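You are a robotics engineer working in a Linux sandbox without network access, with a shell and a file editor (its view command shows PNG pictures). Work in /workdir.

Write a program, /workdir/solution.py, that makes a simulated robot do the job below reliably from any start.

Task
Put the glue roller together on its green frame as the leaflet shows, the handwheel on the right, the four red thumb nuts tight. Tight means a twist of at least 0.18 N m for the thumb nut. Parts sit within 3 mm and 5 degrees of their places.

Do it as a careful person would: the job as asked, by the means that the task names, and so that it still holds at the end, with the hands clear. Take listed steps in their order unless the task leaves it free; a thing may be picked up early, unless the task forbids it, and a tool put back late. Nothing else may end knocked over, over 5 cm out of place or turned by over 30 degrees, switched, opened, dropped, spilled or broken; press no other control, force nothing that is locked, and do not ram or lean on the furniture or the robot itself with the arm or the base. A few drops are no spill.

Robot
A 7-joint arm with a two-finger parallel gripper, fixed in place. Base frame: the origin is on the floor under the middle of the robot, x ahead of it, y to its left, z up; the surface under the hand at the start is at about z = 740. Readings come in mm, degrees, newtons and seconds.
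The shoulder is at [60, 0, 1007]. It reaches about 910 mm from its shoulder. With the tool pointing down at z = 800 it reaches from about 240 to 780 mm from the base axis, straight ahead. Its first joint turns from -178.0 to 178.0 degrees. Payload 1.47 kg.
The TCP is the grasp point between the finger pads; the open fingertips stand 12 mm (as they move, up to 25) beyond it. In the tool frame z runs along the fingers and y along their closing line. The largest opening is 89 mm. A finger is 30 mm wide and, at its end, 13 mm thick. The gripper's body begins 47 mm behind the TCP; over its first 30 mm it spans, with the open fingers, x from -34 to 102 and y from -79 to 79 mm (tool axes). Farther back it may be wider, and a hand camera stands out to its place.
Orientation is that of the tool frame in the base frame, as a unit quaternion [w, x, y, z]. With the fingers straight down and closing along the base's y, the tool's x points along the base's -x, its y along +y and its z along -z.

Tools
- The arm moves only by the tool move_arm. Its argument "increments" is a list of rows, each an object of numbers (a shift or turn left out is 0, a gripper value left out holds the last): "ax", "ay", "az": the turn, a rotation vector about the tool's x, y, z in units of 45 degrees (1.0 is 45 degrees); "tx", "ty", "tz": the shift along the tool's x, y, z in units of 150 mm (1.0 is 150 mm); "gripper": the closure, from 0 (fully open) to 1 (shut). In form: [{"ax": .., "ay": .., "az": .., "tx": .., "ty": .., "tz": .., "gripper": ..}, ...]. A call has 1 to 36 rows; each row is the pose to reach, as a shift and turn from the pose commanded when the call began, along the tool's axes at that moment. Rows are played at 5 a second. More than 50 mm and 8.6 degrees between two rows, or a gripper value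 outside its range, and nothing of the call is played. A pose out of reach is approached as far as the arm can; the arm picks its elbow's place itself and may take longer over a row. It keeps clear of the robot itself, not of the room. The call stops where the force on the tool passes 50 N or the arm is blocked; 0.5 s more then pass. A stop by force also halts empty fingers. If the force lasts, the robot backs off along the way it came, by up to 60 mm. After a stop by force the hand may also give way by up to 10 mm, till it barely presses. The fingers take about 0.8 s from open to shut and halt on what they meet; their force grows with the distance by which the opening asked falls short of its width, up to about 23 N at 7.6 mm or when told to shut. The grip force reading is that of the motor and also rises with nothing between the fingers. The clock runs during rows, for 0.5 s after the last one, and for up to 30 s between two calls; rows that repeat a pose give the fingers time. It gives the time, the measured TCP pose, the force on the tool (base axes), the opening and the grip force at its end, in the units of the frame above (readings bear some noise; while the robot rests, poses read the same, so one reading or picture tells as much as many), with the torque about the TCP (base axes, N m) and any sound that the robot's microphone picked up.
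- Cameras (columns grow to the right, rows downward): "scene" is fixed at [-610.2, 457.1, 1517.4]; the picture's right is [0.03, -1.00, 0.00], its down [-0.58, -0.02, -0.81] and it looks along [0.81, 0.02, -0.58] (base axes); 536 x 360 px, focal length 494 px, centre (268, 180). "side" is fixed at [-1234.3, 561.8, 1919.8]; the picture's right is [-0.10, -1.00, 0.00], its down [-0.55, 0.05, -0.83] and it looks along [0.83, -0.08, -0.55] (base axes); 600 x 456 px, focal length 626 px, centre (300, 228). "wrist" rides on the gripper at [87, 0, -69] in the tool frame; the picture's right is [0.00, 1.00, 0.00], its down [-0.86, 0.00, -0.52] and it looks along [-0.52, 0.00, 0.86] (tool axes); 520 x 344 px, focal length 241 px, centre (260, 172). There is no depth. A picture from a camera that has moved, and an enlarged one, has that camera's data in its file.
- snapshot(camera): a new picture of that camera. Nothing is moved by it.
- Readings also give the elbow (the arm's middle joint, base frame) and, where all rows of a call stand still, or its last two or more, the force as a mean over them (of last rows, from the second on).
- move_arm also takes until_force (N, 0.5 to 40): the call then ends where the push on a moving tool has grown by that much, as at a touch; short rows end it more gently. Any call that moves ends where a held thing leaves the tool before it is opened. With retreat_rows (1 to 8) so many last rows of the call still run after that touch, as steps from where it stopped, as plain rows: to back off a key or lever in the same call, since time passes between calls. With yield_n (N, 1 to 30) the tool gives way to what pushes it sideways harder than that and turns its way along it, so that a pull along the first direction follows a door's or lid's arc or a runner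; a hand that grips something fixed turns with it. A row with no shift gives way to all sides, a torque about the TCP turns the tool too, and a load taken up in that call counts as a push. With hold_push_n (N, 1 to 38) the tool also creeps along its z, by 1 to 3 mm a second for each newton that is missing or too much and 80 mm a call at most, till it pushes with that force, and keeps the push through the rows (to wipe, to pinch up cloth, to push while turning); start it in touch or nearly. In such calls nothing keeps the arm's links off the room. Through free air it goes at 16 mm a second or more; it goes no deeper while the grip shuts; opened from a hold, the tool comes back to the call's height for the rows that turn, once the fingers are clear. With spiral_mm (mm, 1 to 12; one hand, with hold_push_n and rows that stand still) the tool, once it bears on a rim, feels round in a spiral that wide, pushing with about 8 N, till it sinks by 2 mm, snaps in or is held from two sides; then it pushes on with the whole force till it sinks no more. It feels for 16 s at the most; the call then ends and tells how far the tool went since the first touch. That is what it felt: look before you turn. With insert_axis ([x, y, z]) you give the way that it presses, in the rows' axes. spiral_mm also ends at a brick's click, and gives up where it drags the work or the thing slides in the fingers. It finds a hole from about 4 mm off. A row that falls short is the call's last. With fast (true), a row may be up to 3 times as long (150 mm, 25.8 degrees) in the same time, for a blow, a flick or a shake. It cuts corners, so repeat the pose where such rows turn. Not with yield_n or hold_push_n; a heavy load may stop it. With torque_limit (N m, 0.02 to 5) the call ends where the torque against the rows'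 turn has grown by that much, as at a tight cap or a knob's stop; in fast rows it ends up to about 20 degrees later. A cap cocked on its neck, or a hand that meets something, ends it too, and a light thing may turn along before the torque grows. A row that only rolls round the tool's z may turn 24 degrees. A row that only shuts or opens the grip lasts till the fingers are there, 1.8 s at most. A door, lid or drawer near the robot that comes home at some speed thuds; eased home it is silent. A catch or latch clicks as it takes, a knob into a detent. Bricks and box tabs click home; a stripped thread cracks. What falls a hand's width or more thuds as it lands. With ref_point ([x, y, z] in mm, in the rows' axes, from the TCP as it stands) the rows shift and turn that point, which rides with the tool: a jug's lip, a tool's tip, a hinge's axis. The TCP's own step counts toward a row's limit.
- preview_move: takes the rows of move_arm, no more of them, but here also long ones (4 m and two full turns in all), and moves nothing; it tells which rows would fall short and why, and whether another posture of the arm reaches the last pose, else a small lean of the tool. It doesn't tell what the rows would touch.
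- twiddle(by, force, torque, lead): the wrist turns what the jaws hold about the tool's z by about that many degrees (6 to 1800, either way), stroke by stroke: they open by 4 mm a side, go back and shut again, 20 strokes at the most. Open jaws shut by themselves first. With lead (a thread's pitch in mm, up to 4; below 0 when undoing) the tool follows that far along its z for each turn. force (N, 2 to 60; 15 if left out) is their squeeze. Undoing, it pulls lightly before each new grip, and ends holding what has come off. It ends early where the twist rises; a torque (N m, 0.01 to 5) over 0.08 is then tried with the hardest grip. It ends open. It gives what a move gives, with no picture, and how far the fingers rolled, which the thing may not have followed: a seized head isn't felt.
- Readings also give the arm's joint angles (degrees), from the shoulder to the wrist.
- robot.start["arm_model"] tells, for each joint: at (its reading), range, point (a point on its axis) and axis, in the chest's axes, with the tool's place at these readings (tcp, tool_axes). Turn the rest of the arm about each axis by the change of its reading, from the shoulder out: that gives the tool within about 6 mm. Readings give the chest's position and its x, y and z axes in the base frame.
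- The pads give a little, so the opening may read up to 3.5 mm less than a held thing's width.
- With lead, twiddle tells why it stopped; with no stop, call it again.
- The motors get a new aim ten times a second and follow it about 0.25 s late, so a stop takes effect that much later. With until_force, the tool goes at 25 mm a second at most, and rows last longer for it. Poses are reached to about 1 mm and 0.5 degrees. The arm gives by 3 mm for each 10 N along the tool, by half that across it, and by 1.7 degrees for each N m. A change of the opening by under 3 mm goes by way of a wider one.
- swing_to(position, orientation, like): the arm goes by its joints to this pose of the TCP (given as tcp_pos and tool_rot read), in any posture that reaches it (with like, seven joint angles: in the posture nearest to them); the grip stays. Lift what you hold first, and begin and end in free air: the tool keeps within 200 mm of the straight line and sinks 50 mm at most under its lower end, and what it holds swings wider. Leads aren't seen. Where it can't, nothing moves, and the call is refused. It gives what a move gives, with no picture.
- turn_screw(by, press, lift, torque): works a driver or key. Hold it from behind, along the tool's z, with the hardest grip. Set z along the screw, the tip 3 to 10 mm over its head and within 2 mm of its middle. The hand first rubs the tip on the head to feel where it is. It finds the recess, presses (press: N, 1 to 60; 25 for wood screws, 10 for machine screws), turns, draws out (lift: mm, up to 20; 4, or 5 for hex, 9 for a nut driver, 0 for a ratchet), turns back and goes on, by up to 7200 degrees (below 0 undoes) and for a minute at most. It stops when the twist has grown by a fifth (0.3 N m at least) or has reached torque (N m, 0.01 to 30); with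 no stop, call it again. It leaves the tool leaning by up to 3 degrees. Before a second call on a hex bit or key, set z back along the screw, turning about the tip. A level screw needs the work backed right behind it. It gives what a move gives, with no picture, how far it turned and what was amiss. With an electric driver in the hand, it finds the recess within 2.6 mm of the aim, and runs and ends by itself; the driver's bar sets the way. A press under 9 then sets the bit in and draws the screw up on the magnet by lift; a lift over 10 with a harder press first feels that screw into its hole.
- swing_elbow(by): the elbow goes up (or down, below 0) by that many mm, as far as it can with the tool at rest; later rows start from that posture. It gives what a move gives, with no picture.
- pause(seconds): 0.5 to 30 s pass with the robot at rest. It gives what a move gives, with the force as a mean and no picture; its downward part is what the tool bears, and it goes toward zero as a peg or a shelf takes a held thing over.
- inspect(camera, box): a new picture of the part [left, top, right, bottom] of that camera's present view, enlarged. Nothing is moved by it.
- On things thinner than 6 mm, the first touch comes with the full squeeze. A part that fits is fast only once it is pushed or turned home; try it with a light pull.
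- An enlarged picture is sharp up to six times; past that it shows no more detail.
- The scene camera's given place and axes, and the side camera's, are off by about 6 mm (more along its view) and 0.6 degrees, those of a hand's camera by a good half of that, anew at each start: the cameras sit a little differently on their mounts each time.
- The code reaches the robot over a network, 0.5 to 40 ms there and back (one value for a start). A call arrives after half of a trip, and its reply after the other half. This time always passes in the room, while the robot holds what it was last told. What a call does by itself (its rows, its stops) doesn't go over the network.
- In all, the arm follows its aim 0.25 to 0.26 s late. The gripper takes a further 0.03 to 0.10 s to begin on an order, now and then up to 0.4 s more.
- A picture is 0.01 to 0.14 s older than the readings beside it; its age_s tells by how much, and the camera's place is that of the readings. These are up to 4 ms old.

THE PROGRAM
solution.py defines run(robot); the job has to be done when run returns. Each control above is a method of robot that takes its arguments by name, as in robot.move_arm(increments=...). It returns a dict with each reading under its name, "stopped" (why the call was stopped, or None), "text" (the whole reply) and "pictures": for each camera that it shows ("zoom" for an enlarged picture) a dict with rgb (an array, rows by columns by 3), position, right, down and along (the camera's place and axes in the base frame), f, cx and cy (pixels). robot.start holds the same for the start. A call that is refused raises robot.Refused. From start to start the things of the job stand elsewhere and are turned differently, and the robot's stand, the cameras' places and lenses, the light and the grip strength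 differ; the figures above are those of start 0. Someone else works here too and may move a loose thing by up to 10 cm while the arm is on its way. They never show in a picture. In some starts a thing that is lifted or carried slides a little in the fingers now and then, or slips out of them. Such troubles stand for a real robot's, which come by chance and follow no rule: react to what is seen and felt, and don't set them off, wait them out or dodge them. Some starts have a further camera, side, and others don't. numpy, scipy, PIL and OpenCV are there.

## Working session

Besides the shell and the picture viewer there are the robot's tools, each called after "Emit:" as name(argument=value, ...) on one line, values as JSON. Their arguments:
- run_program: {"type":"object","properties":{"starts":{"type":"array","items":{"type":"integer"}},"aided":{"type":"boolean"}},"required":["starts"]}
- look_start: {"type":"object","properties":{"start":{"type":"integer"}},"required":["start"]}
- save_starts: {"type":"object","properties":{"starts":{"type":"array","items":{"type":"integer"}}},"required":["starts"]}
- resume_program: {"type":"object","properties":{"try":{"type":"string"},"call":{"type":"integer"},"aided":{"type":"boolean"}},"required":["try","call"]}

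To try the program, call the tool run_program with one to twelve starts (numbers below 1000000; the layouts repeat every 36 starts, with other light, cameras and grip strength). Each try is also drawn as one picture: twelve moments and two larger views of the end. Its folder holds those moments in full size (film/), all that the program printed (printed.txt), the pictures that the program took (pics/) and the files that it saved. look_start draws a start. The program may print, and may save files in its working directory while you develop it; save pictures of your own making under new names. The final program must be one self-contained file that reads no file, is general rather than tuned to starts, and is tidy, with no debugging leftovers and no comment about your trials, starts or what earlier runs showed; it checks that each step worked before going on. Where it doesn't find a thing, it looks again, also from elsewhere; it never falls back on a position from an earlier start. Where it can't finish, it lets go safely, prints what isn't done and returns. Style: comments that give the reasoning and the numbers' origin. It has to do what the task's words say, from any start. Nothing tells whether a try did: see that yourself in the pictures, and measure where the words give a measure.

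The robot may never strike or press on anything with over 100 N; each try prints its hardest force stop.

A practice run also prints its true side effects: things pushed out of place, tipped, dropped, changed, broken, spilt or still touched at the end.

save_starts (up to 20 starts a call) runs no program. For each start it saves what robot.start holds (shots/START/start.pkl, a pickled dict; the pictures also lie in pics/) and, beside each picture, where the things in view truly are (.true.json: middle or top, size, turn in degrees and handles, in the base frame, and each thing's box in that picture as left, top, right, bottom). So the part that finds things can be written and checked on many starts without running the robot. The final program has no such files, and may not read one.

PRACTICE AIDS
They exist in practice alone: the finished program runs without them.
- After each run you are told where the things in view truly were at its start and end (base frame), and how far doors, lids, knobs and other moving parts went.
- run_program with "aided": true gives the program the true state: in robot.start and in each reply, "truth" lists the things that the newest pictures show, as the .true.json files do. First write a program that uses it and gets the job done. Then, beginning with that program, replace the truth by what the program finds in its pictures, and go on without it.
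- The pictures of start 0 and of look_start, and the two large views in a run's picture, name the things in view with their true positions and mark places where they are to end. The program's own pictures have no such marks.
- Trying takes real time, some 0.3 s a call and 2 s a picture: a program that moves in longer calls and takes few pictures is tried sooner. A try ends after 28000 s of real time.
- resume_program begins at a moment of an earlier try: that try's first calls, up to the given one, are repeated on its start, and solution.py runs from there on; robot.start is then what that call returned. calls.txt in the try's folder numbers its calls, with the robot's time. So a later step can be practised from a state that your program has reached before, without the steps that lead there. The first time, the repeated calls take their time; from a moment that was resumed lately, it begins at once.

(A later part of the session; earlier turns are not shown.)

View /tmp/end043b.png

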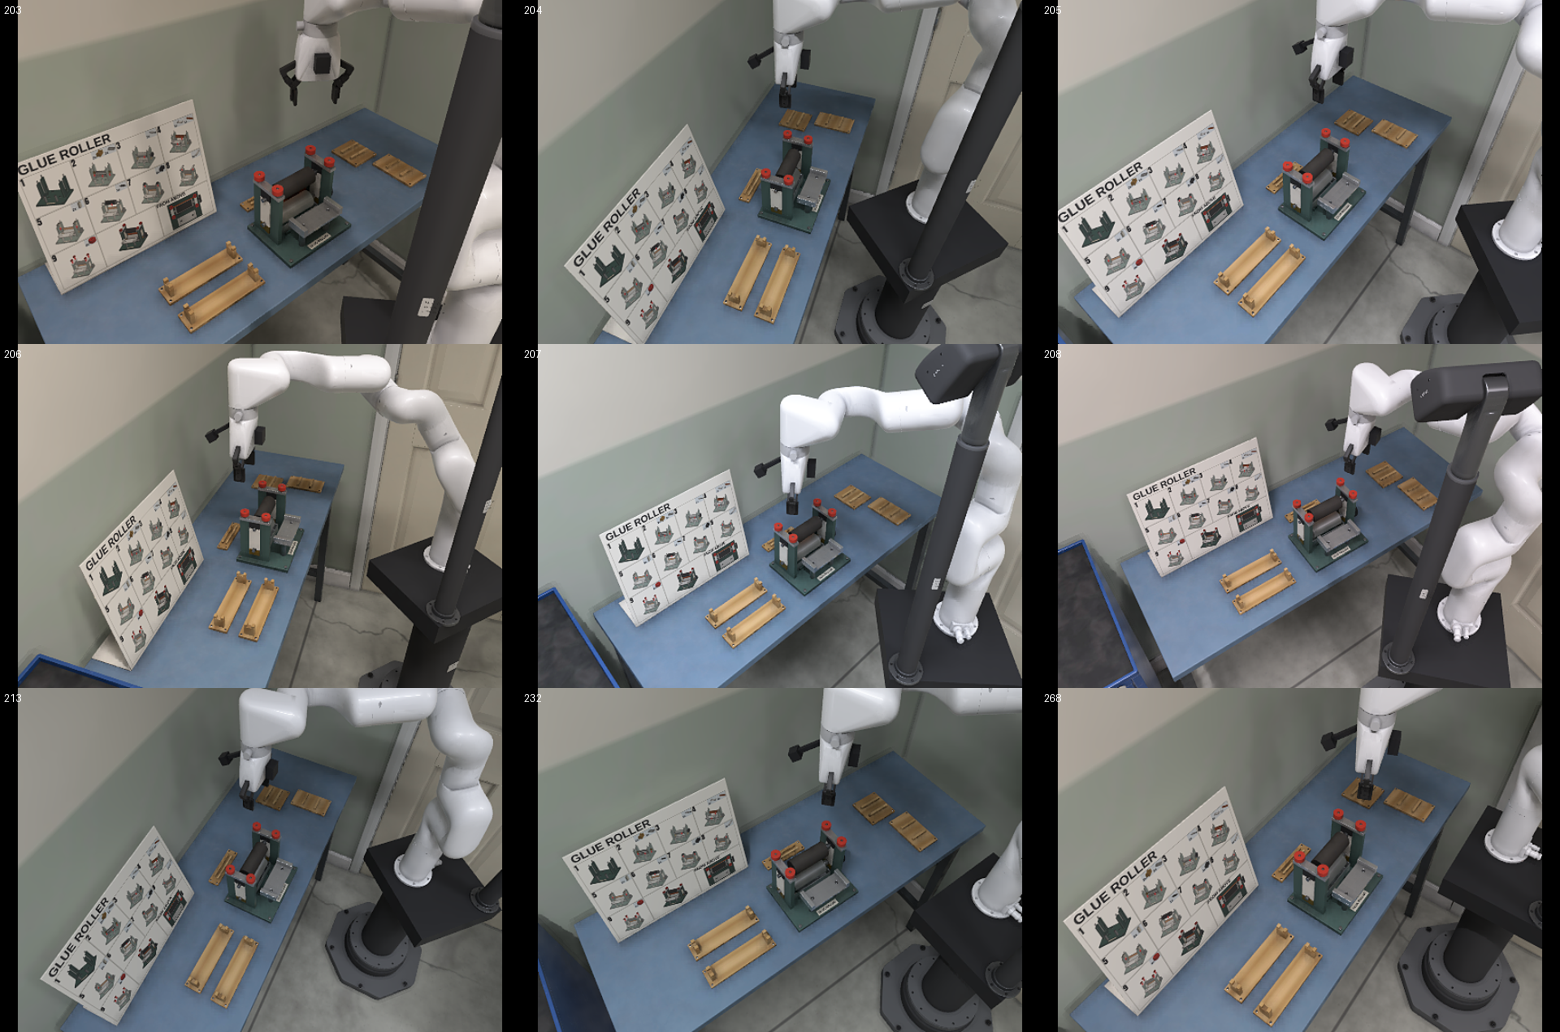

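View /tmp/end043.png

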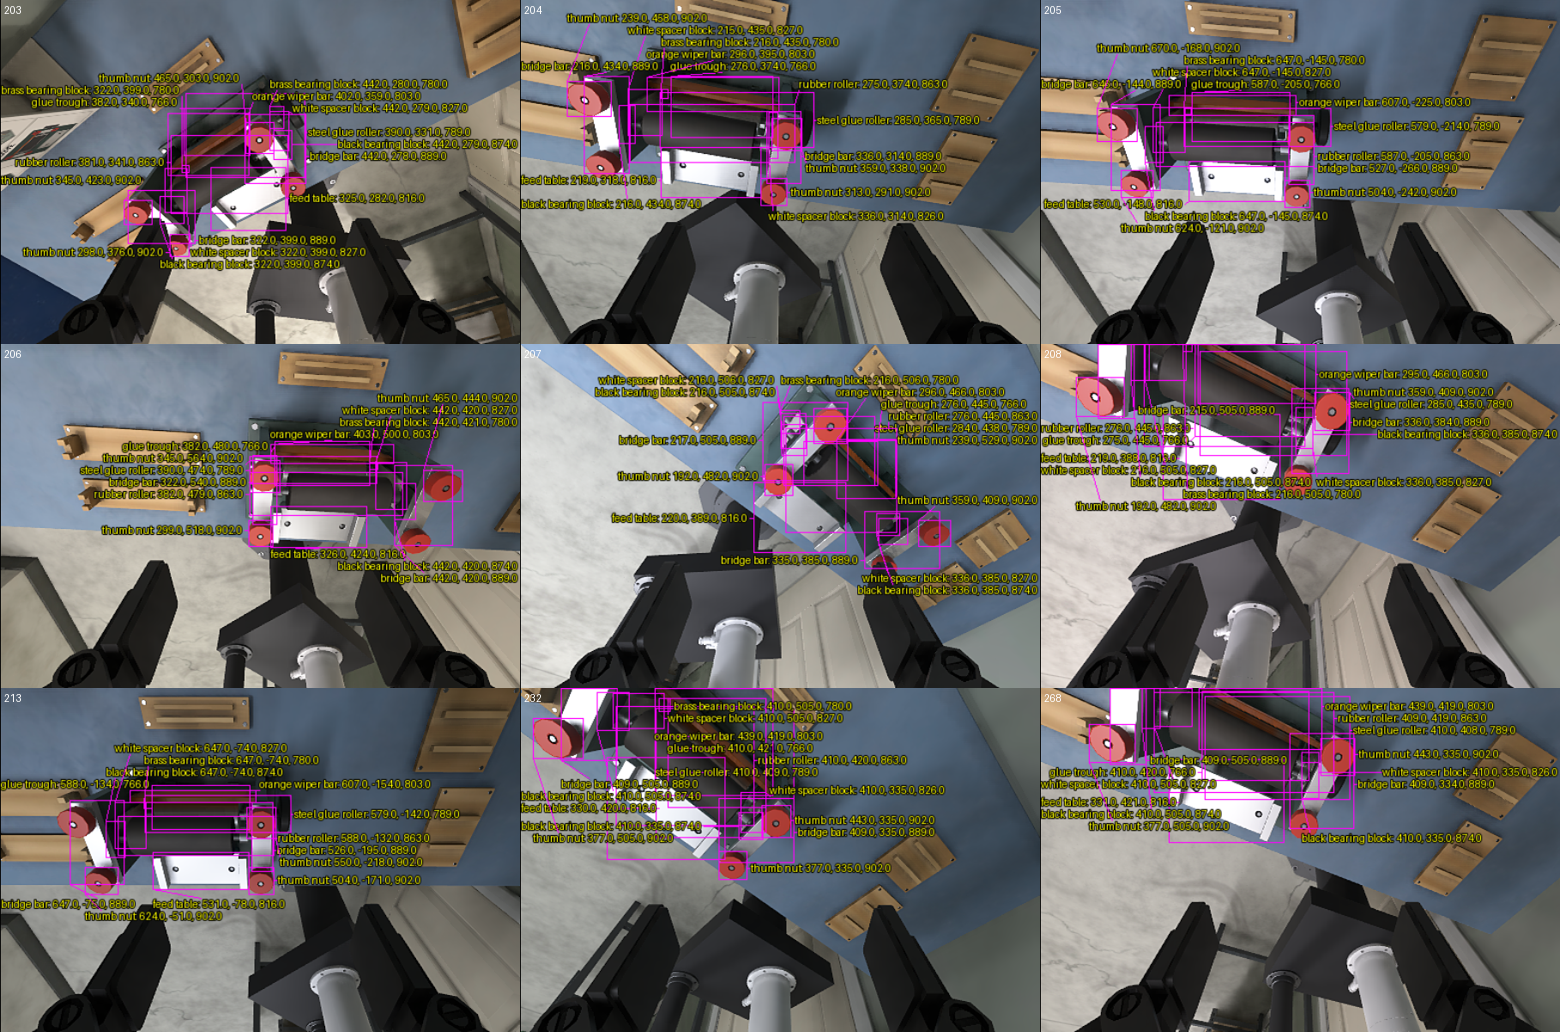

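```bash
cd /workdir && cmp solution.py runs/043_start268/solution.py && cmp solution.py dev/good/final_043.py && echo "delivered file = tested file"; grep -nE '\bopen\(|pickle|truth|\bnote\(|\bkeep\(' solution.py; grep -nE '^(import|from) ' solution.py
```

```text
delivered file = tested file
10:import itertools
11:import re
12:from collections import Counter, namedtuple
13:from functools import cached_property, lru_cache, reduce
15:import cv2
16:import numpy as np
17:from numpy.linalg import inv, norm
18:from scipy.ndimage import binary_opening, gaussian_filter, gaussian_filter1d, maximum_filter, median_filter
19:from scipy.spatial import KDTree
20:from scipy.spatial.transform import Rotation
```

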